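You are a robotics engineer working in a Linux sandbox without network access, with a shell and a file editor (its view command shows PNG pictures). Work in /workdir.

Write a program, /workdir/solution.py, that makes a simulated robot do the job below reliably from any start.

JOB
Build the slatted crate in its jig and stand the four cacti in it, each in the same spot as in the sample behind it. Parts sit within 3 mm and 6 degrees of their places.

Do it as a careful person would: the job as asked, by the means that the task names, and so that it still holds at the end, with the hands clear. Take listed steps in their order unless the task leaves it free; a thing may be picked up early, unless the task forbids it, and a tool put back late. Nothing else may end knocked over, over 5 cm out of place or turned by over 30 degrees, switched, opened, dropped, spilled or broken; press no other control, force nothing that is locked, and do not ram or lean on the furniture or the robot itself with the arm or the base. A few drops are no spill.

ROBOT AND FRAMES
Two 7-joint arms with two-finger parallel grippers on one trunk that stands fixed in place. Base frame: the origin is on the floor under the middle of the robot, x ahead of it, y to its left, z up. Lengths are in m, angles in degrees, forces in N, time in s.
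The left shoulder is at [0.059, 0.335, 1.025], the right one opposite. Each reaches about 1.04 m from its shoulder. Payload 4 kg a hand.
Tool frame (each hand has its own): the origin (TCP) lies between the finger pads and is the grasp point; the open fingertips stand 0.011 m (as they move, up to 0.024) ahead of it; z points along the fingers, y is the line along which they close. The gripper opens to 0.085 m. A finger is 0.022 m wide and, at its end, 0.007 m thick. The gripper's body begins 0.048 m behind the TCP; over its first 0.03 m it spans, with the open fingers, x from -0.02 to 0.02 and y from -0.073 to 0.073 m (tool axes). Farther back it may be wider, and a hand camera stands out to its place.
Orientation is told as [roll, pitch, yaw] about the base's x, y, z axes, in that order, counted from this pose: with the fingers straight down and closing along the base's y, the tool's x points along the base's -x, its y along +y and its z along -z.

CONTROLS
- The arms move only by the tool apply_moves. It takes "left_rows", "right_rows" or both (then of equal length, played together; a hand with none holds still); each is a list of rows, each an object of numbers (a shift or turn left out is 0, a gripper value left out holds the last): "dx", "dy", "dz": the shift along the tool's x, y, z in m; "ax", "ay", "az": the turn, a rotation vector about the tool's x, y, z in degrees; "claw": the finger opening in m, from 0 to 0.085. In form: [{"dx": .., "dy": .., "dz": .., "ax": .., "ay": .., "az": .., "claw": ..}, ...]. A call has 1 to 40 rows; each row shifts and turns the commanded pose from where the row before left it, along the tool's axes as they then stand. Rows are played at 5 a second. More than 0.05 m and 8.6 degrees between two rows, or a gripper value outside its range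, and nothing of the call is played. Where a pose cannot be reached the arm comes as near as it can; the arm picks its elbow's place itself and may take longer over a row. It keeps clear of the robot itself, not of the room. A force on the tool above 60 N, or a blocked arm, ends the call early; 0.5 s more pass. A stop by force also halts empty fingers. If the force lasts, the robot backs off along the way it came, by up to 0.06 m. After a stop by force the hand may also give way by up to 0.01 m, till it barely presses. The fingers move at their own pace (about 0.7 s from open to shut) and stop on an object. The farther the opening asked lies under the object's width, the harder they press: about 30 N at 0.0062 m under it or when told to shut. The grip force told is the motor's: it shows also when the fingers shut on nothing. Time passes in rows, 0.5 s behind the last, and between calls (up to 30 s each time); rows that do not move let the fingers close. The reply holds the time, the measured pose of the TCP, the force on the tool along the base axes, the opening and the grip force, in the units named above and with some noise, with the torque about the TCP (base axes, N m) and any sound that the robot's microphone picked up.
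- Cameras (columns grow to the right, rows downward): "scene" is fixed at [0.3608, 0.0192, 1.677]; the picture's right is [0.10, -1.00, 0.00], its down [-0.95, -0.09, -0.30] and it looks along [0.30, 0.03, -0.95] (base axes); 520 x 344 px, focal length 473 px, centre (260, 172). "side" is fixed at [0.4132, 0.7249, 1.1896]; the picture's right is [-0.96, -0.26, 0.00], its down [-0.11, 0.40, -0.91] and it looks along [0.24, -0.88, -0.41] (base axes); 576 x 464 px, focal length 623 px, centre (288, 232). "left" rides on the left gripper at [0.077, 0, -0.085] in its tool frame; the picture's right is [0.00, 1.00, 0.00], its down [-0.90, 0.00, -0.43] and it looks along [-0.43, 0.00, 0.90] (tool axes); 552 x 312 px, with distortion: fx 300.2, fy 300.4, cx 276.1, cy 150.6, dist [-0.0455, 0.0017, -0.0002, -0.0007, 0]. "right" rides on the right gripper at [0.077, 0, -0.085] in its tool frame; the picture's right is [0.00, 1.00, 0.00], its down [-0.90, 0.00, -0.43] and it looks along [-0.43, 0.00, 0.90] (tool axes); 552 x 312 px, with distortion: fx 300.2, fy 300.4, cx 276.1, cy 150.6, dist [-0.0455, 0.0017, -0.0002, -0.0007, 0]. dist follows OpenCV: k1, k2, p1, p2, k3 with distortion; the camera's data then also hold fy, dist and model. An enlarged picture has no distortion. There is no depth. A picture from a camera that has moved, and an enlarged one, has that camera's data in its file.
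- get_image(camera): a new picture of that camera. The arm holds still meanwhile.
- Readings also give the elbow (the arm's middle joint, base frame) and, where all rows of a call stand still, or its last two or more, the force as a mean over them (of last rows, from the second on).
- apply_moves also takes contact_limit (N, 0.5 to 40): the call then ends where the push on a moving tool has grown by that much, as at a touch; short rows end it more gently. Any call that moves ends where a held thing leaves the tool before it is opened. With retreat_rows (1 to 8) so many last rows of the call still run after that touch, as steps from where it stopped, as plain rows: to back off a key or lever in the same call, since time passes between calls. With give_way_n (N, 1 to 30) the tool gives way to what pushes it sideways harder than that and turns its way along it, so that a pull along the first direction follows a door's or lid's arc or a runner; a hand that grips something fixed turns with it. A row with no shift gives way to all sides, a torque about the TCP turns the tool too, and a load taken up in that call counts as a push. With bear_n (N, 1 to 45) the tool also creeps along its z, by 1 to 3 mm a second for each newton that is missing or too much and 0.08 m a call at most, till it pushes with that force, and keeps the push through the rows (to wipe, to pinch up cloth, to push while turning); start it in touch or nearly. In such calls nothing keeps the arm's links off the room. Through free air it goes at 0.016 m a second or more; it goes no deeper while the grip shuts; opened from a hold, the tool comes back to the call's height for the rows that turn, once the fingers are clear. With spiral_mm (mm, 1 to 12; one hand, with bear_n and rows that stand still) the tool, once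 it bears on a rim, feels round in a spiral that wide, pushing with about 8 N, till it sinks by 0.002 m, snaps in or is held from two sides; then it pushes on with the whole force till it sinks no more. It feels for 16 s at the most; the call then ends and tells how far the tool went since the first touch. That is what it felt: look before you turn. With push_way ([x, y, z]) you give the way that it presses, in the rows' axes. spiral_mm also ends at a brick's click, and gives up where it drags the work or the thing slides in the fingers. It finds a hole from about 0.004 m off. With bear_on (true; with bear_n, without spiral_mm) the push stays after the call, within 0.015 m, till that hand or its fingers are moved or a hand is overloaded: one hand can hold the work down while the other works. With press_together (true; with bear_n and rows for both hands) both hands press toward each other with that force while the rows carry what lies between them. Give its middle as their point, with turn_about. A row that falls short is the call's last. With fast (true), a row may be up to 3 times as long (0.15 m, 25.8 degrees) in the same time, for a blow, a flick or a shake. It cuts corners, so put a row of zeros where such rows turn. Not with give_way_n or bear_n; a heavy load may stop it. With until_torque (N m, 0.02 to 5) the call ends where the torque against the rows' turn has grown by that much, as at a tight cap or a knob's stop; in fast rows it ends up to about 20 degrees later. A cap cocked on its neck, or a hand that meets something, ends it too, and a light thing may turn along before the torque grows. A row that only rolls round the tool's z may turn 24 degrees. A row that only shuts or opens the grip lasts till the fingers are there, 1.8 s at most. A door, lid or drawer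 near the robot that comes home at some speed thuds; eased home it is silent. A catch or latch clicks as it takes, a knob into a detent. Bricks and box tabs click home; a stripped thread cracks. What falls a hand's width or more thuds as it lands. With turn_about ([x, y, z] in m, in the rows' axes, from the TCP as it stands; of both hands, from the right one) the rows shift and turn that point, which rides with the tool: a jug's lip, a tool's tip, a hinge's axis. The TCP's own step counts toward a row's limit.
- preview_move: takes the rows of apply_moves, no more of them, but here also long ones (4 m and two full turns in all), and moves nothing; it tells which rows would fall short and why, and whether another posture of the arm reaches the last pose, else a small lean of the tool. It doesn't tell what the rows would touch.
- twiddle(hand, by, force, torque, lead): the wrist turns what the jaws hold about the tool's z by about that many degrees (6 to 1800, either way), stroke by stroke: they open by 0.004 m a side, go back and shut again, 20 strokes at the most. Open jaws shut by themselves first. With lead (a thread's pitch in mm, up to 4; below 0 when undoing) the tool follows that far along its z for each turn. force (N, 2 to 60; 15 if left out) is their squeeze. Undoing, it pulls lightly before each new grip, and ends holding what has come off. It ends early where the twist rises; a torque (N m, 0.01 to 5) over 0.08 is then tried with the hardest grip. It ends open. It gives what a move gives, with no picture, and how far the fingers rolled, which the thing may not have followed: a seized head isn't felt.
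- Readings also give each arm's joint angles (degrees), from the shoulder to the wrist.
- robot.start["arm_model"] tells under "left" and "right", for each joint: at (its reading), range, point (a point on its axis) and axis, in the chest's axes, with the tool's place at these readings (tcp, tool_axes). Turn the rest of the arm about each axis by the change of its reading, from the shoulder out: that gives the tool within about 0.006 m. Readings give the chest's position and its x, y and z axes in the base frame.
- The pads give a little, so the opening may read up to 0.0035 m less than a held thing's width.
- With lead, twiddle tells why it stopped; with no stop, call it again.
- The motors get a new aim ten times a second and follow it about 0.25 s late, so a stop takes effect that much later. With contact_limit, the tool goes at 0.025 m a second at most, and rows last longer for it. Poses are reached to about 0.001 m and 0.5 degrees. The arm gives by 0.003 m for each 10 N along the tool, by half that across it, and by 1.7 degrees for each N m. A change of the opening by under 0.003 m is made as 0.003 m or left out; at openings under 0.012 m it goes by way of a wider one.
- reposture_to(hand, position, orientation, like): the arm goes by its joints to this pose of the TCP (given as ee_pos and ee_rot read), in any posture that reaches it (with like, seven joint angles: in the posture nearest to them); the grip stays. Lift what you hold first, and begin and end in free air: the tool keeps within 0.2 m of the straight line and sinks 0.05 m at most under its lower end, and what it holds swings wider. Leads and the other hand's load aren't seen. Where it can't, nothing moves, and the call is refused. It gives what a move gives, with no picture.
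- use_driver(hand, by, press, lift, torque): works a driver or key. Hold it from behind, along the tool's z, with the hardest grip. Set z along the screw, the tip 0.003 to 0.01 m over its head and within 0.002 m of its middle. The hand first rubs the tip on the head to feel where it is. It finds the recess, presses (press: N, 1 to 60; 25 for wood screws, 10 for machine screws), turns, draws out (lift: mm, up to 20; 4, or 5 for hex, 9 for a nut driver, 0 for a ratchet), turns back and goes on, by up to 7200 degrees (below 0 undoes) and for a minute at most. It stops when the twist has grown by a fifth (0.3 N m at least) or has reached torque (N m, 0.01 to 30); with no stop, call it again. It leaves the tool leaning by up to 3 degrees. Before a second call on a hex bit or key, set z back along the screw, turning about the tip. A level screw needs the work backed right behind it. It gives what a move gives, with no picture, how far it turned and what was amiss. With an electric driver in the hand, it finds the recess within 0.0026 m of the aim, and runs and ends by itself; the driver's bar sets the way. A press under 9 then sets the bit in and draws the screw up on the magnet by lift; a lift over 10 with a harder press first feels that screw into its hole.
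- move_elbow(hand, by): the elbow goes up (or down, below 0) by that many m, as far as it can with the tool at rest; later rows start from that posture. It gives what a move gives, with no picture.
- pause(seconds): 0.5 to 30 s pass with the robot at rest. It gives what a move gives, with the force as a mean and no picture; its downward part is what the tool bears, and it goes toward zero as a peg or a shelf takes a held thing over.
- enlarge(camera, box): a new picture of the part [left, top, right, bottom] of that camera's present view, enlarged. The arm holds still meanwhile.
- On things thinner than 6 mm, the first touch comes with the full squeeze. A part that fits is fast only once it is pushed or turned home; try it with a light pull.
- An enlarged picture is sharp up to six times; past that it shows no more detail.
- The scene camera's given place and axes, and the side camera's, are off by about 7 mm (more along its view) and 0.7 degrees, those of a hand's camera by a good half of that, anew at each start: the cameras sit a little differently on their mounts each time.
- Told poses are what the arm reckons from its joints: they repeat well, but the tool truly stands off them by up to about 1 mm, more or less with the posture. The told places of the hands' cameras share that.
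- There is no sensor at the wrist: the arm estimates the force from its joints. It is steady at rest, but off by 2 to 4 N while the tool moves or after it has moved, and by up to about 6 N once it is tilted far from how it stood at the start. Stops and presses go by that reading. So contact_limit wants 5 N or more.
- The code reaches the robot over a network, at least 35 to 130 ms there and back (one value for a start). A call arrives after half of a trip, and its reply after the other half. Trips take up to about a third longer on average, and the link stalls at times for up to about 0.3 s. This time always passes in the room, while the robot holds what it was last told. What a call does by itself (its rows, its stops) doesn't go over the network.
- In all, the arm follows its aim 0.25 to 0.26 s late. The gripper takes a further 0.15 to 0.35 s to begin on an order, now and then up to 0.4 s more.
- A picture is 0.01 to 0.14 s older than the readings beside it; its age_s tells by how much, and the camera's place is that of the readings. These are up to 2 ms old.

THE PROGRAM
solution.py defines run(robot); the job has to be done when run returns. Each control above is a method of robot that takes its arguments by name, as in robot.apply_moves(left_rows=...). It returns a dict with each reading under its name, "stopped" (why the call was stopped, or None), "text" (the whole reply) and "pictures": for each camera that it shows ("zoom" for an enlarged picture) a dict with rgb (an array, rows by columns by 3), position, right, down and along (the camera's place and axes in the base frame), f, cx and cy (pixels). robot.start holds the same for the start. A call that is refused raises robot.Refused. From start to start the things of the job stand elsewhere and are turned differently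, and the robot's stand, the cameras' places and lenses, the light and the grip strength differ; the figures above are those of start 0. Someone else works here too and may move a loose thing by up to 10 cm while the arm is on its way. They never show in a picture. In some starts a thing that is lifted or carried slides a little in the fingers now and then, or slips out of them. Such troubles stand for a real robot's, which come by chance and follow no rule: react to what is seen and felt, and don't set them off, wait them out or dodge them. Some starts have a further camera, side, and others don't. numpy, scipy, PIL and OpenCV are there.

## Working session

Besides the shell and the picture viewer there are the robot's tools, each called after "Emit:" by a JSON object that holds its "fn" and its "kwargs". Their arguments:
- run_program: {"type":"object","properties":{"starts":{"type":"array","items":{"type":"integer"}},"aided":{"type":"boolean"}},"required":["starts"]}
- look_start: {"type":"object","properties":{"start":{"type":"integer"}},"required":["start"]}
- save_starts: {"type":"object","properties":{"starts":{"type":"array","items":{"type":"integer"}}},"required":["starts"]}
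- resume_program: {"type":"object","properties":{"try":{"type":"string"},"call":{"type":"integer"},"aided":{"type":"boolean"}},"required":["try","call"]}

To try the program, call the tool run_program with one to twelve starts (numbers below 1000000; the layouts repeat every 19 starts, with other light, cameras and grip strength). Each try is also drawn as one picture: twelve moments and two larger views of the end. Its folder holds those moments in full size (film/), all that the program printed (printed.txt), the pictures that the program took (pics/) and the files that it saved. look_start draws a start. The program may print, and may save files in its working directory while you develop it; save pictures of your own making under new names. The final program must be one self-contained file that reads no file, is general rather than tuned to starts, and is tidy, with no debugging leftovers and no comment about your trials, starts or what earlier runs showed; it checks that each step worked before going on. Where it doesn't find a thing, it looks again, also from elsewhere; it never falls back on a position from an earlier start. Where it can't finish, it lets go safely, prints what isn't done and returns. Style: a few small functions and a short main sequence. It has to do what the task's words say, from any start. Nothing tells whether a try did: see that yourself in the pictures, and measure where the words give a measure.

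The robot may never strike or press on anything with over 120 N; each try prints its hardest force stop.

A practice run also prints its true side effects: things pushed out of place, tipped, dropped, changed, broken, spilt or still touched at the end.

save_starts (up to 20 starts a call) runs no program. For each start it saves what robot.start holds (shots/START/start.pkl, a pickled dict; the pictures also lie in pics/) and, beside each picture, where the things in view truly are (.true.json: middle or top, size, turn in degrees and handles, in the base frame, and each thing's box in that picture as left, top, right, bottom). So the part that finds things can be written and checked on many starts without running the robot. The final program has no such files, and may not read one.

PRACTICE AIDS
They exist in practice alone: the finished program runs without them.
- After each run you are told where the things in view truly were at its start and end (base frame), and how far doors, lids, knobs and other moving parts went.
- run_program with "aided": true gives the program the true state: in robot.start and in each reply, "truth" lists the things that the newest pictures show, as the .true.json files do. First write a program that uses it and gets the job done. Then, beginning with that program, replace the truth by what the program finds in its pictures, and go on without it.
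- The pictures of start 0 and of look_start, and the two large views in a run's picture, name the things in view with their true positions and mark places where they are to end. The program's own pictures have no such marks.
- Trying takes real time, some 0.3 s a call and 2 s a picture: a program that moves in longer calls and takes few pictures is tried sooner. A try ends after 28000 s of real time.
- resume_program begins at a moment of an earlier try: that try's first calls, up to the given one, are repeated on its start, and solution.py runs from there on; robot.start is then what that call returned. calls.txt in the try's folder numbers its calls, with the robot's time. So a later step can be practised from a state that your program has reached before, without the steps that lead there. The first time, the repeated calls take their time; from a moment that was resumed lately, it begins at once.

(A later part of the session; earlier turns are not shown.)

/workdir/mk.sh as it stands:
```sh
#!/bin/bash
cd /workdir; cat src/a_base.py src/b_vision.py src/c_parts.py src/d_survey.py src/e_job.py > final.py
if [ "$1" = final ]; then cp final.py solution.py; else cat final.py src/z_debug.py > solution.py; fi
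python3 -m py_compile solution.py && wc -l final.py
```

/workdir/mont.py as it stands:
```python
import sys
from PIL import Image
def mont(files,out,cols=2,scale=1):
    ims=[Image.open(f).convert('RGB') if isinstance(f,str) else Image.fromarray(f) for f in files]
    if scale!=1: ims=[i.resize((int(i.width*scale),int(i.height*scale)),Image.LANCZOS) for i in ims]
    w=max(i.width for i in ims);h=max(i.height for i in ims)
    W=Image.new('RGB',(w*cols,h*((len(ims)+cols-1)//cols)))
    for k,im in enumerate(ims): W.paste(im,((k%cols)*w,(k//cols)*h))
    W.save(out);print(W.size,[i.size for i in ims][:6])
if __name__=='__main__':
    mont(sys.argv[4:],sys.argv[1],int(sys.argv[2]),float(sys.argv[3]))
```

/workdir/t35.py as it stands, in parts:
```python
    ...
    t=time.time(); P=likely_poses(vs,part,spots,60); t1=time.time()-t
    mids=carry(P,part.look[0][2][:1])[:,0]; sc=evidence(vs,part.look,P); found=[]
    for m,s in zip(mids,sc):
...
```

```bash
cd /workdir; cat src/e_job.py
```

```text
# ---------------------------------------------------------------- planning

SILL = block((920, -500, 900), (950, 500, 920), 20, 5)
SAMPLE_BULK = np.r_[block((-48, -62, -29), (48, 62, 53), 14, 5), block((-20, -30, 66), (20, 30, 79), 14, 6)]
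ASIDES = [frame(yaw=137.5 * n) @ frame(0.42 * n ** 0.5) @ frame(yaw=-137.5 * n) for n in range(36)]
Plan = namedtuple("Plan", "cost hand grip goal")


def clearance(poses, opening, spheres):
    """The least gap between a hand in these poses and the spheres."""
    boxes = hand_boxes(opening)
    middles, halves, least = boxes.mean(axis=1), (boxes[:, 1] - boxes[:, 0]) / 2, 50.0
    for pose in poses:
        local = shifted(inv(pose), spheres)
        local = local[norm(local[:, :2], axis=1) < 150]
        gaps = norm(np.maximum(np.abs(local[:, None, :3] - middles) - halves, 0), axis=2) - local[:, 3:]
        over_table = (carry(pose, middles)[:, 2] - halves @ np.abs(pose[2, :3])).min() - TABLE
        least = min(gaps.min(initial=least), over_table)
    return least


def way(hand, pose, rise):
    """Poses along a hand's way up from a pose: first straight up, then to the travelling height."""
    low = hand.over(pose, rise)
    high = hand.aloft(low, OVER_ALL + 50)
    return [pose, raised(pose, rise / 2), low, frame(*(high - low)[:3, 3] / 2) @ low, high]


def effort(hand, pose, upright, rise, opening, spheres):
    """A cost for coming down to a pose, the last of the way without leaning; infinite if there is no room."""
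    cost = max(hand.strain(pose), hand.strain(raised(pose, upright)))
    gap = clearance(way(hand, pose, rise), opening, spheres) if cost < np.inf else 0
    return cost + max(10 - gap, 0) / 2 if gap > 2.5 else np.inf


def best_plan(hands, part, grips, goals, spheres, handed=False):
    """The easiest way to take a part and bring it to one of the goals (pairs of pose and cost), if any."""
    best, starts = Plan(np.inf, None, None, None), []
    for hand, grip in itertools.product(hands, grips):
        taking = 0 if handed else effort(hand, part.pose @ grip.pose, 10, part.rise, grip.wide, spheres)
        starts.append((taking + grip.cost, hand, grip))
    for start, hand, grip in sorted(starts, key=lambda entry: entry[0]):
        for goal, cost in goals:
            swing = abs(hand.turn_of(goal @ grip.pose)[2] - hand.turn_of(part.pose @ grip.pose)[2])
            cost += start + swing / 180 * (0.5 + abs(angles(grip.pose)[1]) / 15)
            if cost < best.cost:
                cost += effort(hand, goal @ grip.pose, part.entry, part.entry, grip.loose, spheres)
                best = Plan(cost, hand, grip, goal) if cost < best.cost else best
    return best if best.hand else None


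def meeting(giver, hold, grip, place):
    """The easiest pose for a part to pass from a hold of one hand to a grip of the other, and its cost."""
    a, b = hold.pose[:3, 2], grip.pose[:3, 2]
    y, z = giver.side * (a - b) / norm(a - b), (a + b) / norm(a + b)
    fork = frame(*grip.pose[:3, 3])
    fork[:3, :3] = np.column_stack([np.cross(y, z), y, z])
    poses = [frame(*place, 0, pitch, yaw) @ inv(fork) for pitch in (-10, -25) for yaw in (0, -25, 25)]
    costs = [giver.strain(pose @ hold.pose) + giver.other.strain(pose @ grip.pose) for pose in poses]
    return poses[np.argmin(costs)], min(costs) + abs(a @ b) * 3


def passing_grips(giver, part, hold, place):
    """The grips by which the other hand can take a part out of a hold."""
    body = shifted(raised(hold.pose, 2 * TABLE), hand_bulk(hold.wide, 7))
    for grip in part.grips:
        grip = grip._replace(wide=grip.width + 22)
        if -0.3 < hold.pose[:3, 2] @ grip.pose[:3, 2] < 0.35:
            gap = clearance([raised(grip.pose, 2 * TABLE + by) for by in (0, 25, 60)], grip.wide, body)
            if gap > 5:
                yield grip._replace(cost=grip.cost + max(15 - gap, 0) + meeting(giver, hold, grip, place)[1])


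def best_rescue(hands, part, goals, spheres, fixtures, place):
    """The easiest hand and hold to pick up a fallen part, with a plan for the other hand to go on; or None."""
    starts = []
    for hand, hold in itertools.product(hands, part.holds()):
        pose = raised(part.pose @ hold.pose, hold.short)
        if clearance([pose], hold.wide, part.spheres()) > 0.5:
            starts.append((hold.cost + effort(hand, pose, 10, 30, hold.wide, np.r_[spheres, fixtures]), hand, hold))
    for cost, hand, hold in sorted(starts, key=lambda entry: entry[0])[:12]:
        if cost < np.inf:
            plan = best_plan([hand.other], part, passing_grips(hand, part, hold, place), goals, spheres, handed=True)
            if plan:
                return hand, hold, plan
    return None


# ---------------------------------------------------------------- the work

class Job:
    """What is known of the table, and the steps that the hands take on it."""

    def __init__(self, robot):
        self.hands = left, right = Hand(robot, "left"), Hand(robot, "right")
        left.other, right.other = right, left
        self.crate, self.sample = frame(), None
        self.parts, self.views, self.fixtures = [], [], []

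    def overlook(self, x, y, points=None):
        """Pictures from both hands, held high on either side of a place on the table."""
        share, y = np.clip((x - 640) / 220, -0.7, 1.2), np.clip(y, -260, 260)
        leftward = y + 160 > self.hands[0].pose[1, 3]
        for hand in self.hands[::1 if leftward else -1]:
            target = (640 + 220 * share, y + 160 * hand.side, 750)
            hand.travel(hand.aiming(target, 470 + 50 * share, 0, 4 - 18 * share), opening=6)
        return [hand.look(points) for hand in self.hands]

    def find_crate(self):
        """Find the jig, and set the cameras right by the floor that lies in it."""
        for x, y in ((660, -50), (760, 50), (560, 0)):
            jig, score = find_fixture(self.overlook(x, y), JIG_LOOK, [])
            if score > 0.5:
                floors = [calibrate(hand, raised(jig, 18)) for hand in self.hands]
                self.hands[1].rest()
                return frames(np.mean([values_of(floor) for floor in floors], axis=0))
        raise Stuck("the jig was not found")

    def find_rack(self, name, pattern, pieces, slots, bulk):
        """The poses of the parts that stand in a rack."""
        pieces = np.concatenate([moved(slot, pieces) for slot in slots])
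        for x, y in ((660, -50), (760, -150), (760, 100), (560, 0)):
            rack, likeness = find_fixture(self.overlook(x, self.crate[1, 3] + y), pattern, [self.crate])
            views = self.overlook(*rack[:2, 3], carry(rack, pieces[:, 0]))
            rack, score = locate(views, wooden(pieces), rack, (14, 14, 0, 0, 0, 8))
            if likeness + score > 0.85:
                self.fixtures.append(shifted(rack, bulk))
                return [rack @ slot for slot in slots]
        raise Stuck(f"the {name} were not found")

    def read_sample(self):
        """Find the sample; gives a cactus for each hole, to be stood and turned as there."""
        scores = [dict.fromkeys(KINDS, 0.0) for _ in HOLES]
        for aside in (0, -70, 70, -130):
            rough = find_sample(self.overlook(880, self.crate[1, 3] + aside), self.crate)
            views = self.overlook(rough[0, 3], rough[1, 3] + aside, carry(rough, TOP_EDGES[:, 0]))
            self.sample, score = locate(views, wooden(TOP_EDGES), rough, (14, 14, 3, 0, 0, 8))
            if score < 0.35:
                continue
            fits = [{name: fit_cactus(views, kind, (self.sample @ hole)[:3, 3], 3) for name, kind in KINDS.items()}
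                    for hole in HOLES]
            for row, fit in zip(scores, fits):
                row.update({name: row[name] + fit[name][1] for name in KINDS})
            order, lead = best_order(scores)
            if lead > 0.25:
                turns = [angles(inv(self.sample) @ fit[name][0])[2] for name, fit in zip(order, fits)]
                return [Cactus(name, hole @ frame(yaw=turn)) for name, hole, turn in zip(order, HOLES, turns)]
        raise Stuck("the sample cannot be read")

    def survey(self):
        """Find the crate's floor, read the sample and find every part."""
        self.crate = self.find_crate()
        self.fixtures = [shifted(self.crate, JIG_BULK)]
        slats = self.find_rack("end slats", SLAT_RACK_LOOK, SLAT_EDGES, SLAT_SLOTS, SLAT_RACK_BULK)
        sides = self.find_rack("sides", SIDE_RACK_LOOK, SIDE_EDGES, SIDE_SLOTS, SIDE_RACK_BULK)
        self.parts = [Side("side", *poses) for poses in zip(sides, SIDE_SEATS)]
        self.parts += [Slat("end slat", *poses) for poses in zip(slats, SLAT_SEATS)]
        self.parts += sorted(self.read_sample(), key=lambda cactus: cactus.kind.stems[:, 2].max())
        self.find_cacti()

    def loose_cacti(self):
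        return [part for part in self.parts if isinstance(part, Cactus) and not part.done]

    def scan(self):
        """Take pictures of the whole table; gives spots all over it, but for the crate and the sample."""
        self.views = self.overlook(860, self.crate[1, 3] - 50) + self.overlook(640, self.crate[1, 3] - 50)
        spots = table_spots(3)
        for box in (self.sample, self.crate):
            spots = spots[(np.abs(carry(inv(box), spots)[:, :2]) > [58, 72]).any(axis=1)]
        return spots

    def find_cacti(self):
        """Look over the whole table for the cacti that are not yet in the crate, standing or fallen."""
        spots, missing = self.scan(), self.loose_cacti()
        for spot in likely_spots(self.views, spots, len(missing) + 4):
            if missing:
                views = self.overlook(*spot[:2], spot + lattice([-8, 8], [-8, 8], [0, 95]))
                fits = [(*fit_cactus(views, cactus.kind, spot, 10), cactus) for cactus in missing]
                pose, score, cactus = max(fits, key=lambda fit: fit[1])
                if score > 0.47:
                    cactus.pose = pose
                    missing.remove(cactus)
        for cactus in missing:
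            self.find_fallen(cactus, spots)

    def find_fallen(self, part, spots):
        """Look for a part that lies or leans at one of the spots; True if it is found."""
        spots = (spots[spots[:, 0] < 930][::2, None] + axis(*range(2, 45, 6))).reshape(-1, 3)
        others = [other.spheres() for other in self.parts if other.pose is not None and other.tilt > 20]
        tried = [spheres[:, :3].mean(axis=0) for spheres in others if part.flat and part.tilt < 20]
        middles = (np.reshape(likely_poses(self.views, part, spots, 80), (-1, 4, 4)) @ part.middle)[:, :3, 3]
        for spot in middles:
            if len(tried) < 6 and all(norm(spot - other) > 25 for other in tried):
                tried.append(spot)
                reach = norm(shifted(inv(part.middle), part.bulk)[:, :3], axis=1).max() + 10
                pose, score = fit_fallen(self.overlook(*spot[:2], spot + ring(reach, reach, 0)), part, spot)
                if score > 0.5:
                    part.pose = part.resting(pose)
                    return True
        return False

    def search(self, part):
        """Look for a lost part; a wooden one that has not fallen anywhere is next looked for in its rack."""
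        if isinstance(part, Cactus):
            self.find_cacti()
        elif not self.find_fallen(part, self.scan()):
            part.pose = part.slot

    def obstacles(self, without):
        others = [part.spheres() for part in self.parts if part.pose is not None and part not in without]
        return np.concatenate([SILL, shifted(self.sample, SAMPLE_BULK)] + others)

    def seats(self, part):
        return [(self.crate @ part.seat @ frame(yaw=turn), 0.5 * (turn != 0)) for turn in part.turns]

    def parking(self, cactus):
        """Goals on bare table in front of the jig, well away from everything else."""
        spots = carry(self.crate, lattice(np.arange(-165, -104, 15), np.arange(-280, 61, 10), [-18]))
        gaps = norm(spots[:, None, :2] - self.obstacles([])[:, :2], axis=2).min(axis=1)
        bare = evidence(self.views, BARE_LOOK, spots) > 0.6
        scores = np.minimum(gaps, 90) * bare - 0.02 * norm(spots - self.crate[:3, 3], axis=1)
        return [(frame(*spots[scores.argmax()], yaw=yaw), 0.0) for yaw in cactus.turns if scores.max() > 30]

    def clear_the_way(self, part):
        """Stand aside the cactus that is in the way, or the part itself, to take it differently."""
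        cacti = [cactus for cactus in self.loose_cacti() if cactus.pose is not None]
        plan = best_plan(self.hands, part, part.grips, self.seats(part), self.obstacles([part] + cacti))
        if plan:
            poses = way(plan.hand, part.pose @ plan.grip.pose, part.rise) + [plan.goal @ plan.grip.pose]
            others = [cactus for cactus in cacti if cactus is not part]
            part = min(others, key=lambda cactus: clearance(poses, plan.grip.wide, cactus.spheres()))
        plan = self.fetch(part, self.parking(part)) if part in cacti else None
        if plan is None:
            raise Stuck("there is no room to take it")
        self.stand(plan.hand, part, plan.goal)

    def fetch(self, part, goals):
        """Take a part in a way that suits one of the goals; gives the plan, or None if there is no such way."""
        for _ in range(6):
            plan = best_plan(self.hands, part, part.grips, goals, self.obstacles([part]))
            if plan is None:
                return None
            self.hover(plan.hand, part, plan.grip, part.rise)
            if self.look_over(plan.hand, part) < 8:
                self.pinch(plan.hand, part, plan.grip, part.rise)
                self.lift(plan.hand, part, plan.grip, part.rise)
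                return plan
        raise Lost(part, "it cannot be made out clearly")

    def rescue(self, part):
        """Pick up a fallen part and pass it to the other hand; gives that hand's plan, or None if there is none."""
        place, fixtures = carry(self.crate, [(-60, -130, 180)])[0], np.concatenate(self.fixtures)
        for _ in range(4):
            rescue = best_rescue(self.hands, part, self.seats(part), self.obstacles([part]), fixtures, place)
            if rescue is None:
                return None
            hand, hold, plan = rescue
            self.hover(hand, part, hold, 40)
            if self.look_over(hand, part) < 4:
                self.pinch(hand, part, hold, 40)
                self.lift(hand, part, hold, 40)
                self.hand_over(hand, part, plan.grip, meeting(hand, hold, plan.grip, place)[0])
                return plan
        raise Lost(part, "it cannot be made out clearly")

    def hand_over(self, giver, part, grip, pose):
        """Pass the held part to the other hand, at that pose."""
        taker, home = giver.other, self.parking(part)
        for hand, goal, opening in ((giver, pose @ inv(part.held), None), (taker, pose @ grip.pose, grip.wide)):
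            start = hand.over(goal, 70 * (hand is taker))
            if not (hand.travel(hand.hanging(start), opening=opening) and hand.move(start, 20)):
                raise Stuck("the hands cannot be brought together")
        part.pose = giver.pose @ part.held
        try:
            self.pinch(taker, part, grip, 70)
            giver.grip(part.grip.loose)
            taker.load, part.grip, part.held = part, grip, inv(grip.pose)
            part.home = part.resting(home[0][0]) if home else part.slot
            giver.move(giver.aim @ frame(z=60), 8)
        finally:
            part.pose = part.home
            for hand in (giver, taker) if taker.load else (taker, giver):
                hand.move(hand.hanging(hand.aim), 20)

    def hover(self, hand, part, grip, rise):
        hand.other.rest()
        if not hand.travel(hand.over(part.pose @ grip.pose, rise), opening=grip.wide):
            raise Stuck("the hand was stopped on its way")
        if abs(hand.opening - grip.wide) > 3:
            hand.grip(grip.wide)

    def look_over(self, hand, part):
        """Correct a part's pose from the hand above it; gives how far off it was."""
        view = hand.look(part.spheres()[:, :3], 20)
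        if part.tilt < 10:
            pose, score = locate([view], part.model, part.pose, part.slack)
        else:
            pivot = frame(*(part.pose @ part.middle)[:3, 3])
            pose, _ = locate([view], part.shape, part.pose, (10, 10, 0, 0, 0, 6), pivot)
            pose, score = locate([view], part.shape, pose, (2, 2, 4, 2, 2, 1), pivot)
        if score < 0.4:
            raise Lost(part, "it is not where it was seen")
        shift, turn = mismatch(pose @ part.middle, part.pose @ part.middle)
        part.pose = pose if part.tilt < 10 else part.resting(pose)
        return max(shift, turn / 3)

    def pinch(self, hand, part, grip, rise):
        """Come down by touch and shut the fingers on a part."""
        goal = part.pose @ grip.pose
        hand.move(hand.over(goal, rise), 5)
        free = hand.feel(goal, 4, 8)
        if free or hand.pose[2, 3] - goal[2, 3] < grip.short:
            if not free:
                hand.move(raised(hand.aim, tuck(grip.wide) - tuck(grip.width)))
            hand.grip(max(grip.width - 8, 0))
            if 0.45 * grip.width < hand.opening < grip.width + 4:
                return
            hand.grip(grip.wide)
        hand.move(hand.over(goal, rise), 8)
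        raise Stuck("the fingers did not get hold of it")

    def lift(self, hand, part, grip, rise):
        hand.load, part.grip, part.home = part, grip, part.pose
        part.held = part.squared(inv(hand.pose) @ part.pose)
        hand.move(hand.over(hand.aim, 10), 2.5)
        hand.move(hand.over(part.pose @ grip.pose, rise), 5)

    def ferry(self, hand, part, pose):
        """Carry the held part to a pose, passing over everything on the table."""
        hanging = hand.pose[2, 3] - part.lowest(hand.pose @ part.held)
        if not hand.travel(hand.over(pose @ inv(part.held), 0), OVER_ALL + hanging):
            raise Stuck("the hand was stopped on its way")

    def let_go(self, hand, part, pose, rise):
        hand.grip(part.grip.loose)
        part.pose = pose
        hand.move(hand.over(hand.aim, rise), 8)

    def stand(self, hand, part, goal):
        """Set the held part down by touch alone."""
        self.ferry(hand, part, raised(goal, part.rise))
        hand.feel(raised(goal, -3) @ inv(part.held), 3, 6)
        self.let_go(hand, part, goal, part.rise)

    def watch(self, hand, target):
        """Bring the other hand's camera to where it sees a point at this hand's fingers from the side."""
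        watcher = hand.other
        body = shifted(hand.pose, hand_bulk(hand.opening, 25))

        def cost(pose):
            cramped = max(35 - clearance([pose], 6, body), 0)
            distance = norm(pose[:3, 3] - target)
            return watcher.strain(pose) / 4 + cramped + distance / 200 - 2 * abs(pose[:3, 0] @ hand.pose[:3, 1])

        best = min((watcher.aiming(target, distance, yaw * watcher.side, -22)
                    for yaw in (0, 20, 270, 295) for distance in (340, 390, 450)), key=cost)
        if mismatch(watcher.pose, best)[0] > 30:
            watcher.travel(best, opening=6)

    def sight(self, hand, spheres):
        """A picture of the crate and a part, set right by the crate, and how far off that seemed to stand."""
        view = hand.look(np.r_[spheres[:, :3], carry(self.crate, lattice([-48, 48], [-62, 62], [0, 59]))], 10)
        bodies = [spheres] + [part.spheres() for part in self.parts if part.done]
        marks = FLOOR_EDGES[view.clear_of(bodies, carry(self.crate, FLOOR_EDGES[:, 0]))]
        if all(side.done for side in self.parts[:2]):
            marks = np.r_[marks, WALL_EDGES[view.clear_of([spheres], carry(self.crate, WALL_EDGES[:, 0]))]]
        offset = locate([view], wooden(marks), self.crate, (4, 4, 0.1, 0.1, 0.1, 1.5))[0] @ inv(self.crate)
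        view.pose = inv(offset) @ view.pose
        return view, offset

    def measure(self, hand, part):
        """See from both hands how the part lies in one; gives how far the crate seems to stand off from it."""
        spheres = shifted(hand.pose @ part.held, part.bulk)
        self.watch(hand, spheres[:, :3].mean(axis=0) - [0, 0, 10])
        (own, offset), (other, _) = self.sight(hand, spheres), self.sight(hand.other, spheres)
        holder = inv(offset) @ hand.pose
        pivot = frame(*carry(holder, [(0, 0, 10)])[0], yaw=angles(holder)[2])
        expected = inv(pivot) @ holder @ part.squared(part.held)
        guesses = [pivot @ frame(pitch=turn) @ expected for turn in (0, -10, 10)]
        fits = [locate([own, other], part.outline, guess, part.wobble, pivot) for guess in guesses]
        pose, score = max(fits, key=lambda fit: fit[1] - 0.005 * mismatch(fit[0], guesses[0])[1])
        if score < 0.25:
            raise Stuck("it cannot be seen in the hand")
        part.held = inv(holder) @ pose
        return offset

    def dip(self, hand, part, seat):
        """Dip a slat into its grooves and look again: one that catches turns in the fingers, too lightly to be felt."""
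        before, free = part.held, hand.feel(raised(seat, part.entry - 14), 3, 7)
        hand.move(raised(seat, part.entry), 4)
        self.measure(hand, part)
        return free and part.apart(before, part.held) < 4

    def lower(self, hand, part, seats):
        """Lower the hand by touch toward each in turn of some poses that may seat its part; True once one does."""
        for seat in seats:
            hand.move(raised(seat, part.clear), 4)
            if isinstance(part, Slat) and not self.dip(hand, part, seat):
                break
            if hand.feel(raised(seat, 3), 4, 7):
                hand.feel(raised(seat, -6), 1.5, 7)
            if hand.pose[2, 3] - seat[2, 3] < part.leeway:
                return True
            if hand.pose[2, 3] - seat[2, 3] < part.clear - 6:
                break
        hand.move(raised(seat, part.entry), 4)
        return False

    def insert(self, hand, part, goal):
        """Line the held part up by sight and lower it into its seat, a little more aside at each new try."""
        self.ferry(hand, part, raised(goal, part.entry))
        part.pose, asides = goal, itertools.cycle(ASIDES)
        for _ in range(16):
            before = part.held
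            offset = self.measure(hand, part)
            if isinstance(part, Cactus):
                goal = goal @ frame(yaw=angles(inv(before) @ part.held)[2])
            seat = offset @ goal @ inv(part.held)
            if hand.stretch(seat) > REACH or clearance([seat], part.grip.loose, self.obstacles([part])) < 0.5:
                raise Stuck("it has turned too far in the fingers")
            if part.apart(before, part.held) >= 4:
                hand.travel(raised(seat, part.entry), hand.pose[2, 3])
            elif self.lower(hand, part, (next(asides) @ seat for _ in range(part.pokes))):
                return self.let_go(hand, part, goal, part.entry)
        raise Stuck("it will not go in")

    def inspect(self, hand, part):
        """See from both hands whether a part has stayed in its seat, and the sides upright in theirs."""
        views = [self.sight(camera, part.spheres())[0] for camera in (hand, hand.other)]
        pose, score = locate(views, part.model, part.pose, part.settle, part.pose @ part.foot)
        if score < 0.3:
            raise Lost(part, "it cannot be seen in its seat")
        part.pose, off = pose, inv(self.crate @ part.seat @ part.foot) @ pose @ part.foot
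        part.done = norm(off[:3, 3]) < 3 and off[2, 2] > np.cos(np.radians(6))
        for side in self.parts[:2]:
            if side.done and not isinstance(part, Cactus):
                upright = self.crate @ side.seat
                pose, _ = locate(views, side.model, upright, side.settle, upright @ side.foot)
                if angles(inv(upright) @ pose)[0] < -1.2:
                    self.straighten(side)

    def straighten(self, side):
        """Stand a side upright that leans outward, by shutting the fingers on it where it belongs."""
        side.pose = upright = self.crate @ side.seat
        grips = [grip._replace(wide=24) for grip in side.grips]
        plan = best_plan(self.hands, side, grips, [(upright, 0.0)], self.obstacles([side]))
        if plan:
            self.hover(plan.hand, side, plan.grip, side.rise)
            side.pose, side.grip = self.sight(plan.hand, side.spheres())[1] @ upright, plan.grip
            self.pinch(plan.hand, side, plan.grip, side.rise)
            self.let_go(plan.hand, side, upright, side.rise)

    def put_back(self):
        """Return whatever is held to where it was taken."""
        for hand in self.hands:
            if hand.load:
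                self.stand(hand, hand.load, hand.load.home)

    def go_at(self, part):
        """The next thing to do toward seating a part."""
        if part.pose is None:
            raise Lost(part, "it has not been found")
        plan = self.rescue(part) if part.tilt > 55 else self.fetch(part, self.seats(part))
        if plan is None:
            return self.clear_the_way(part)
        self.insert(plan.hand, part, plan.goal)
        self.inspect(plan.hand, part)

    def install(self, part):
        """Go at a part until it is seen to sit in its place."""
        for _ in range(10):
            try:
                self.put_back()
                self.go_at(part)
            except Stuck as reason:
                print(f"{part.name}: {reason}")
                if isinstance(reason, Lost):
                    self.search(reason.part)
            if part.done:
                return
        raise Stuck(f"the {part.name} is not in its place")


def run(robot):
    job = Job(robot)
    try:
        job.survey()
        for part in job.parts:
            job.install(part)
    except (Stuck, robot.Refused) as reason:
        print("Not done:", reason)
        job.put_back()
    for hand in job.hands:
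        hand.rest()
```

```bash
cd /workdir; cat src/z_debug.py; cat rv.py ed.py t36.py tests/drops.py lg.sh show.py st.py
```

```text
# ======== debug wrapper (not part of the final file)
import pickle, time, traceback, os
_log = open('log.txt', 'w'); _n = [0]; _truth = {}; _t = [0.0]; _pic = [0]
np.set_printoptions(precision=1, suppress=True, linewidth=200)
def LOG(*a):
    print('%5.0f' % _t[0], *a, file=_log); _log.flush()
def _six(p): return np.r_[p[:3, 3], angles(p)]
class _Robot:
    def __init__(s, r): s.r = r; s.start = r.start; s.Refused = r.Refused; s.calls = 0; s.note(r.start)
    def note(s, o):
        if 'time' in o: _t[0] = o['time']
        if 'truth' in o:
            _truth['now'] = o['truth']
            for x in o['truth']:
                if 'cactus' in x['name']:
                    c = 1000 * np.array(x['centre']); old = _truth.get(x['name']); _truth[x['name']] = c
                    if old is not None and norm(old - c) > 4 and x['foot_top_z'][0] < 0.735: LOG('MOVED', x['name'], old, c, 'tilt', x['tilt'])
    def __getattr__(s, name):
        def call(**k):
            try: o = getattr(s.r, name)(**k)
            except Exception as e:
                LOG('REFUSED', name, str(e)[:300]); raise
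            s.calls += 1; s.note(o); _pic[0] = s.calls
            if name != 'enlarge':
                h = 'left' if 'left_rows' in k or k.get('hand') == 'left' else 'right'
                head = ' | '.join(l for l in o['text'].split('\n') if l.strip() and not l.startswith(('time', 'left_', 'right_', 'chest', 'left joints', 'right joints')))
                if name != 'apply_moves' or o['stopped'] or 'contact_limit' in k or 'claw' in k[h + '_rows'][0] and 'dx' not in k[h + '_rows'][0] or len(head) > 60:
                    LOG('  #%d' % s.calls, name[:5], h[0], k.get('contact_limit', ''), (1000 * np.array(o[h + '_ee_pos'])), 'F', o[h + '_wrist_force'], 'w %.1f' % (1000 * o[h + '_gripper_width']), 'g', o[h + '_grasp_force'], o['stopped'] or '', head[:400], o[h + '_joint angles'] if 'reach' in head else '')
            return o
        return call
_View = View.__init__
def _vi(s, *a):
    _View(s, *a); s.id = _pic[0]; s.hands = a[2]
View.__init__ = _vi
def _dump(v): return dict(id=v.id, told=v.told, pose=v.pose.copy(), f=v.f, centre=v.centre, free=np.packbits(v.free), hands=v.hands)
_rec = []; _extra = []
_locate = locate
def locate(views, model, guess, spread, pivot=None):
    t = time.time(); pose, score = _locate(views, model, guess, spread, pivot)
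    import sys
    f = sys._getframe(1); who = f.f_code.co_name
    if who == '<listcomp>' and f.f_back.f_code.co_name != 'fit_cactus': f = f.f_back; who = f.f_code.co_name
    if who not in ('fit_cactus', 'calibrate', 'fit_fallen') and f.f_back.f_code.co_name != 'fit_cactus':
        part = f.f_locals.get('part'); part = f.f_locals.get('side', part); isp = part is not None and model in (part.model, part.outline, part.shape)
        pv = guess if pivot is None else pivot
        extra = ''
        if isp and 'now' in _truth:
            mid = carry(pose, [(0, 0, 0)])[0]; key = part.name.split()[0] if 'cactus' in part.name else part.name
            c = [x for x in _truth['now'] if key in x['name'] and 'dresser' not in x['name']]
            if c:
                x = min(c, key=lambda x: norm(1000 * np.array(x['centre'][:2]) - mid[:2]))
                extra = 'true %s top %.0f yaw %s tilt %s' % (1000 * np.array(x['centre']), 1000 * x['foot_top_z'][1], x['yaw'], x['tilt'])
        LOG('  L%d' % len(_rec), who[:7], [v.id for v in views], part.name if isp else 'marks', 'd', _six(inv(pv) @ pose @ inv(guess) @ pv), '%.2f' % score, _six(pose) if isp else '', extra)
        _rec.append(dict(views=[_dump(v) for v in views], guess=guess, pose=pose, spread=spread, pivot=pivot, name=part.name if isp else 'marks',
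                         traces=[(tr[0].id, tr[0].pixels(carry(pose, tr[2])).astype('f4')) for tr in traced(views, model, pose)], truth=_truth.get('now')))
    return pose, score
_fit = fit_cactus; _fits = []
def fit_cactus(views, kind, spot, w):
    name = [k for k in KINDS if KINDS[k] is kind][0]
    r = _fit(views, kind, spot, w); r[1] > 0.4 and LOG('  fit', [v.id for v in views], spot[:2], name, _six(r[0])[[0, 1, 5]], '%.2f' % r[1])
    _fits.append(dict(views=[_dump(v) for v in views], spot=spot, name=name, truth=_truth.get('now'))); return r
_best = best_plan
def best_plan(hands, part, *a, **k):
    t = time.time(); p = _best(hands, part, *a, **k)
    LOG('plan', part.name, *(('%.1f' % p.cost, p.hand.name, p.hand.turn_of(part.pose @ p.grip.pose), p.hand.turn_of(p.goal @ p.grip.pose), p.grip.width, p.goal[:3, 3]) if p else [None]), '%.1fs' % (time.time() - t)); return p
_resc = best_rescue
def best_rescue(hands, part, goals, spheres, fixtures, place):
    t = time.time(); r = _resc(hands, part, goals, spheres, fixtures, place)
    if r:
        m = meeting(r[0], r[1], r[2].grip, place)[0]
        LOG('rescue', r[0].name, 'w', r[1].width, _six(part.pose @ r[1].pose), 'meet', _six(m @ r[1].pose), _six(m @ r[2].grip.pose), '%.1fs' % (time.time() - t))
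    else: LOG('rescue None')
    return r
_ff = fit_fallen
def fit_fallen(views, part, spot):
    p, s = _ff(views, part, spot); LOG('fallen', [v.id for v in views], part.name, spot, None if p is None else _six(p), '%.2f' % s)
    _extra.append(dict(name=part.name, spot=spot, pose=p, views=[_dump(v) for v in views], truth=_truth.get('now'))); return p, s
def _wrap(name):
    f = globals()[name]
    def g(*a):
        r = f(*a); LOG(name, *[(_six(x) if getattr(x, 'shape', 0) == (4, 4) else x) for x in (r if isinstance(r, tuple) else [r])]); return r
    globals()[name] = g
for _k in ('find_fixture', 'find_sample', 'best_order', 'calibrate'): _wrap(_k)
_print = print
def print(*a, **k):
    _print(*a, **k)
    if 'file' not in k: LOG('PRINT', *a)
import copy
_states = {}
def _bare(r): return {k: v for k, v in r.items() if k not in ('pictures', 'truth')}
def _state(job):
    hs = []
    for h in job.hands:
        lens = copy.copy(h.lens); lens.rgb = lens.shades = lens.colours = lens.free = None; lens.white = lens.white.astype('u1') * 0
        hs.append(dict(name=h.name, reading=_bare(h.reading), side=h.side, aim=h.aim, shoulder=h.shoulder, mount=h.mount, camera=h.camera, lens=dict(lens.__dict__)))
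    return dict(hands=hs, start=_bare(job.hands[0].robot.start), crate=job.crate, sample=job.sample,
                parts=[(type(p).__name__, p.name, p.pose, p.seat, p.done) for p in job.parts], fixtures=job.fixtures)
_go_at = Job.go_at
def _go(s, part):
    n = s.hands[0].robot.calls; _states[n] = pickle.dumps(_state(s)); LOG('state', n, part.name)
    return _go_at(s, part)
Job.go_at = _go
def _restore(robot, blob):
    st = pickle.loads(blob); job = Job.__new__(Job); robot.start = st['start']; robot.calls = _CALL; job.hands = []
    for d in st['hands']:
        h = Hand.__new__(Hand); h.__dict__.update(d); h.robot = robot; h.load = None
        h.lens = View.__new__(View); h.lens.__dict__.update(d['lens']); job.hands.append(h)
    job.hands = tuple(job.hands); job.hands[0].other, job.hands[1].other = job.hands[::-1]
    job.crate, job.sample, job.views, job.parts, job.fixtures = st['crate'], st['sample'], [], [], st.get('fixtures')
    for cls, name, pose, seat, done in st['parts']:
        p = Cactus(name.split()[0], seat) if cls == 'Cactus' else globals()[cls](name, pose, seat)
        p.pose, p.done = pose, done; job.parts.append(p)
    if job.fixtures is None:
        y = job.crate[1, 3]; job.fixtures = [shifted(job.crate, JIG_BULK), shifted(frame(683, y + 185, TABLE), SLAT_RACK_BULK), shifted(frame(752, y - 195, TABLE), SIDE_RACK_BULK)]
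    return job
_run = run
def run(robot):
    t = time.time()
    try: _run(_Robot(robot))
    except Exception:
        LOG(traceback.format_exc()); raise
    finally:
        pickle.dump(dict(rec=_rec, fits=_fits, states=_states, extra=_extra), open('rec.pkl', 'wb')); LOG('real time %.0f' % (time.time() - t))
# rebuild views of a recorded run for offline tests
import glob,pickle,numpy as np,cv2
from PIL import Image
from dv import *
class Run:
    def __init__(s,name):
        s.d=glob.glob('runs/'+name.replace(':','*_start'))[0]; D=pickle.load(open(s.d+'/rec.pkl','rb')); s.rec=D['rec']; s.fits=D['fits']
        s.Z=__import__("zoomidx").zooms(s.d)
    def view(s,v):
        t=v['told']; pic=dict(rgb=np.array(Image.open(s.Z[v['id']]).convert('RGB')),right=t[:3,0],down=t[:3,1],along=t[:3,2],position=t[:3,3]/1000,f=v['f'],cx=v['centre'][0]+.5,cy=v['centre'][1]+.5)
        o=View(pic,inv(t)@v['pose'],v['hands']); o.id=v['id']; return o
    def views(s,i): return [s.view(v) for v in s.rec[i]['views']]
def draw(view,model,poses,k=1.5,r=9):
    im=cv2.resize(view.rgb.astype(np.uint8),None,fx=k,fy=k,interpolation=cv2.INTER_CUBIC)
    for pose,c in zip(poses,[(255,0,0),(0,60,255),(255,255,0)]):
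        for _,_,pts,_ in traced([view],model,pose):
            for u,w in (view.pixels(carry(pose,pts))+.5)*k-.5: cv2.circle(im,(int(u*8),int(w*8)),r,c,-1,cv2.LINE_AA,3)
    return im
def six(p): return np.round(np.r_[p[:3,3],angles(p)],1)
import json
def raw(r,i,ref):
    """view of zoom id i, taken by the same hand as the recorded view ref (k: 0 left, 1 right)"""
    v,k=ref; J=json.load(open(r.Z[i][:-4]+'.json')); J['rgb']=np.array(Image.open(r.Z[i]).convert('RGB'))
    o=View(J,inv(v['told'])@v['pose'],[]); cam=inv(v['hands'][0][0])@v['told']
    o=View(J,inv(v['told'])@v['pose'],[(o.told@inv(cam),6)]); o.id=i; return o
def sample_views(r):
    ids=sorted(r.Z); R=[R for R in r.rec[:6] if R['name']=='marks' and R['spread'][0]==14][-1]
    k=ids.index(R['views'][1]['id'])
    return [raw(r,ids[k+1+j],(R['views'][j],j)) for j in (0,1)]
def sub(path, a, b, n=1):
    path='/workdir/src/'+[f for f in __import__('os').listdir('/workdir/src') if f.startswith(path)][0]
    s=open(path).read(); assert s.count(a)>=1, (path,a); open(path,'w').write(s.replace(a,b) if n==0 else s.replace(a,b,n))
def between(path, a, b, new):
    path='/workdir/src/'+[f for f in __import__('os').listdir('/workdir/src') if f.startswith(path)][0]
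    s=open(path).read(); i=s.index(a); j=s.index(b,i) if b else len(s); open(path,'w').write(s[:i]+new+s[j:])
# offline rescue planning for random lying poses
import sys
from rv import *
exec(open('src/z_debug.py').read().split('import copy')[1].split('_go_at =')[0].join(['import copy','']))
S=open('src/z_debug.py').read(); exec(S[S.index('def _restore'):S.index('_run = run')]); _CALL=0
class Rb: pass
blob=pickle.load(open('runs/021_start3/rec.pkl','rb'))['states'][122]
rng=np.random.default_rng(int(sys.argv[1]))
for k in range(int(sys.argv[2])):
    job=_restore(Rb(),blob); i=[0,1,2,3,8,9,10,11][k%8]; part=job.parts[i]
    for j,p in enumerate(job.parts[:i]): p.pose,p.done=job.crate@p.seat,True
    while 1:
        pose=frame(rng.uniform(530,860),rng.uniform(-250,300),600,rng.choice([90,-90]),0,rng.uniform(0,360))@frame(yaw=rng.choice(part.turns))@inv(part.middle)
        part.pose=part.resting(pose); O=np.r_[job.obstacles([part]),np.concatenate(job.fixtures)]
        if norm(O[:,None,:2]-part.spheres()[None,:,:2],axis=2).min()>12: break
    place=carry(job.crate,[(-60,-130,180)])[0]; t=time.time()
    r=best_rescue(job.hands,part,job.seats(part),job.obstacles([part]),np.concatenate(job.fixtures),place)
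    s='%d %s %s %.1fs '%(i,part.name[:7],np.round((part.pose@part.middle)[:2,3]),time.time()-t)
    if r:
        m=meeting(r[0],r[1],r[2].grip,place)[0]; print(s,r[0].name,r[1].width,np.round(angles(part.pose@r[1].pose)),np.round(angles(m@r[1].pose)),np.round(angles(m@r[2].grip.pose)),'%.1f'%r[2].cost)
    else: print(s,None,np.round(angles(part.pose)))
_drop = dict(plan=[], left=None)
_lift = Job.lift
def _lift2(s, hand, part, *a):
    _drop['left'] = _drop['plan'].pop(0) if _drop['plan'] else None
    return _lift(s, hand, part, *a)
Job.lift = _lift2
_play = Hand.play
def _play2(s, rows, **k):
    n = _drop['left']
    if n is None or not s.load: return _play(s, rows, **k)
    if n >= len(rows) - 1:
        _drop['left'] = max(n - len(rows) - 2, 0); return _play(s, rows, **k)
    _drop['left'] = None; w = s.opening
    rows = [dict(r) for r in rows[:n + 3]]; rows[n]['claw'] = (w + 8) / 1000
    _play(s, rows, **k); _play(s, [{'dx': 0.0}]); _play(s, [{'claw': 0.0}, {'dx': 0.0}]); LOG('DROPPED at', _six(s.pose))
    return False
Hand.play = _play2
def _snap(job, part, place, tag):
    for h in job.hands: h.rest() if False else None
    a = job.overlook(*place[:2]); t = _truth['now']
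    b = job.overlook(*place[:2], place + lattice([-90, 90], [-90, 90], [0]))
    _extra.append(dict(tag=tag, name=part.name, place=place, was=part.pose, views=[_dump(v) for v in a], zoom=[_dump(v) for v in b], truth=t, state=pickle.dumps(_state(job))))
def _run(robot):
    job = _restore(robot, _STATE); rng = np.random.default_rng(SEED)
    for part in job.parts[::-1][:4] + job.parts[:8]:
        try:
            n = int(rng.integers(LOW, HIGH)); _drop['plan'] = [n]
            plan = job.fetch(part, job.seats(part))
            if plan is None: continue
            job.ferry(plan.hand, part, raised(plan.goal, part.entry)); job.put_back(); print(part.name, 'no drop')
        except Lost as e:
            if 'slipped' not in str(e): print(part.name, e); continue
            hand = min(job.hands, key=lambda h: h.opening); place = hand.pose[:3, 3] * [1, 1, 0] + [0, 0, TABLE]
            z = hand.pose[2, 3]
            _snap(job, part, place, n); was = part.pose; part.pose = None
            key = part.name.split()[0] if 'cactus' in part.name else part.name
            c = [x for x in _truth['now'] if key in x['name'] and (x['tilt'] > 1 or 'cactus' in key or key in 'side')]
            print(part.name, n, 'from', was[:2, 3], 'at', place[:2], '%.0f' % z, [(x['centre'], x['tilt']) for x in c if norm(1000 * np.array(x['centre'][:2]) - place[:2]) < 100 or 'cactus' in key])
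#!/bin/bash
# lg.sh run:start t0 t1 : compact log
d=$(ls -d runs/${1%%:*}_start${1##*:}); grep -v "  fit" $d/log.txt | awk -v a=$2 -v b=$3 '$1>=a && $1<=b' | sed 's/stopped in row \([0-9]*\) ([a-z ]*): \(.\{0,22\}\).*/STOP\1 \2/; s/  */ /g; s/end slat/slat/; s/ cactus//; s/-0\. /0 /g; s/\b0\. /0 /g; s/\[ /[/g; s/ apply//' | cut -c1-170 | grep -v "${4:-L[0-9]* sight}"
import sys,pickle,glob,cv2,numpy as np
from PIL import Image
from mont import mont
d=glob.glob('runs/'+sys.argv[1].replace(':','*_start')+('' if ':' in sys.argv[1] else '*'))[0];R=pickle.load(open(d+'/rec.pkl','rb'))['rec']
k=float(sys.argv[2]);cols=int(sys.argv[3]);ims=[]
Z=__import__("zoomidx").zooms(d)
def pic(i):
    im=np.array(Image.open(Z[i]).convert('RGB'));return cv2.resize(im,None,fx=k,fy=k,interpolation=cv2.INTER_CUBIC)
for a in sys.argv[4:]:
    if a[0]=='p': ims.append(pic(int(a[1:])));continue
    ids=[int(x) for x in a.split('+')]
    for v in R[ids[0]]['views']:
        im=pic(v['id'])
        for n,j in enumerate(ids):
          for i,px in R[j]['traces']:
            if i==v['id']:
                for u,w in(px+.5)*k-.5: cv2.circle(im,(int(u*8),int(w*8)),5,[(255,0,0),(0,80,255),(0,80,255)][n],-1,cv2.LINE_AA,3)
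        ims.append(im)
mont(ims,'v/a.png',cols,1)
# tries per insertion and other per-part statistics
import sys,glob,re
for d in sorted(sum([glob.glob('runs/'+a.replace(':','*_start')+('' if ':' in a else '*')) for a in sys.argv[1:]],[])):
    out=[];cur=None
    for l in open(d+'/log.txt'):
        w=l.split()
        if len(w)>2 and w[1]=='plan':
            name=w[3] if w[2]=='end' else w[2][:4]
            hand='L' if ' left ' in l else 'R' if ' right ' in l else '-'
            if cur is None or cur['m'] or cur['n']!=name or cur['x']: cur=dict(n=name,h=hand,m=0,x='',t=w[0]); out.append(cur)
        elif cur is not None:
            if ' measure ' in l: cur['m']+=1
            if 'PRINT' in l: cur['x']+='!'+l.split(':',1)[1].strip()[:22]
            if ' straigh' in l: cur['x']+='+S'
    print(d[5:],' '.join('%s%s%d%s'%(c['n'],c['h'],c['m'],c['x']) for c in out))
```

```bash
cd /workdir; ./mk.sh; sed -i 's/mids=carry(P,part.look\[0\]\[2\]\[:1\])\[:,0\]/mids=(P@part.middle)[:,:3,3]/' t35.py; cat dv.py; time python3 t35.py 023:3 0 1 3 4 5 6 9 2>&1 | grep -v -i "warn\|gimbal\|as_euler"
```

```text
1355 final.py
import pickle,sys,time,os
for f in ('a_base','b_vision','c_parts','d_survey','e_job'):
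    if os.path.exists(f'/workdir/src/{f}.py'): exec(open(f'/workdir/src/{f}.py').read())
from mont import mont
np.set_printoptions(precision=2,suppress=True,linewidth=150)
def mk(d,mount=np.eye(4)):
    T=d['told']
    v=View(dict(right=T[:3,0],down=T[:3,1],along=T[:3,2],position=T[:3,3]/1000,f=d['f'],cx=d['centre'][0]+.5,cy=d['centre'][1]+.5,rgb=d['rgb']),mount,[])
    v.free=d['free']
    if 'pose' in d: v.pose=d['pose'].copy()
    return v
def over(v,model,pose,k=1,col=(255,0,0),im=None):
    if im is None: im=cv2.resize(v.rgb.astype('u1'),None,fx=k,fy=k,interpolation=cv2.INTER_CUBIC)
    for _,_,pts,out in traced([v],model,pose):
        for u,w in (v.pixels(carry(pose,pts))+.5)*k-.5:
            cv2.circle(im,(int(round(u*8)),int(round(w*8))),6,col,-1,cv2.LINE_AA,3)
    return im
def six(p): return np.r_[p[:3,3],angles(p)]
0 saguaro cactus 0.9s true [([578, 6, 743], 92)]
     [572.   3. 748.] 0.91 -> [574.7   2.1 746.8] [ -93.   -5. -117.] 0.6 low 732.8 6.0s
1 cluster cactus 0.8s true [([605, -9, 746], 84)]
     [608.  -7. 750.] 0.91 -> [604.  -10.5 740.2] [ 159.   89. -148.] 0.64 low 726.2 6.0s
3 barrel cactus 0.5s true [([584, 67, 743], 93)]
     [584.  78. 759.] 0.73 -> [586.3  68.  747.9] [-92. -64. -14.] 0.89 low 733.9 2.3s
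4 side 0.6s true [([747, -135, 771], 37), ([777, -135, 770], 6)]
     [ 746. -134.  779.] 0.67 -> [ 746.7 -137.8  768.3] [-39.  -4. -93.] 0.79 low 733.9 4.4s
     [ 739. -137.  754.] 0.65 -> [ 749.6 -135.8  764.1] [-41.  -3. -92.] 0.78 low 731.8 4.8s
     [955.  78. 733.] 0.62 None
5 side 0.6s true [([770, -135, 752], 90), ([863, -139, 738], 90)]
     [ 769. -137.  753.] 0.85 -> [ 767.8 -137.2  751.9] [-89.  -1. -90.] 0.71 low 741.9 4.8s
     [ 860. -141.  739.] 0.8 -> [ 850.7 -143.9  741.3] [92. -0. 97.] 0.46 low 731.4 4.3s
     [ 839. -137.  756.] 0.73 -> [ 849.  -144.   743.2] [93. -2. 98.] 0.48 low 731.0 4.3s
6 end slat 0.6s true [([689, -73, 735], 95)]
     [687. -75. 738.] 0.79 -> [691.1 -74.1 732.2] [86. -7. 46.] 0.88 low 725.8 1.2s
     [750. 202. 749.] 0.73 -> [774.8 205.3 743.5] [60.  2. 61.] 0.12 low 736.9 0.8s
     [752. 279. 745.] 0.65 None
9 end slat 0.5s true [([629, 263, 736], 90), ([689, -73, 735], 95), ([737, 260, 740], 112)]
     [734. 259. 745.] 0.84 -> [738.1 258.1 743.7] [113.  -0. 179.] 0.99 low 739.2 0.9s
     [685. -70. 742.] 0.82 None
     [668. -59. 776.] 0.81 None
(1656, 945) [(552, 315), (552, 315), (552, 315), (552, 315), (552, 315), (552, 315)]
real	0m46.249s
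user	0m46.708s
sys	0m0.343s
```

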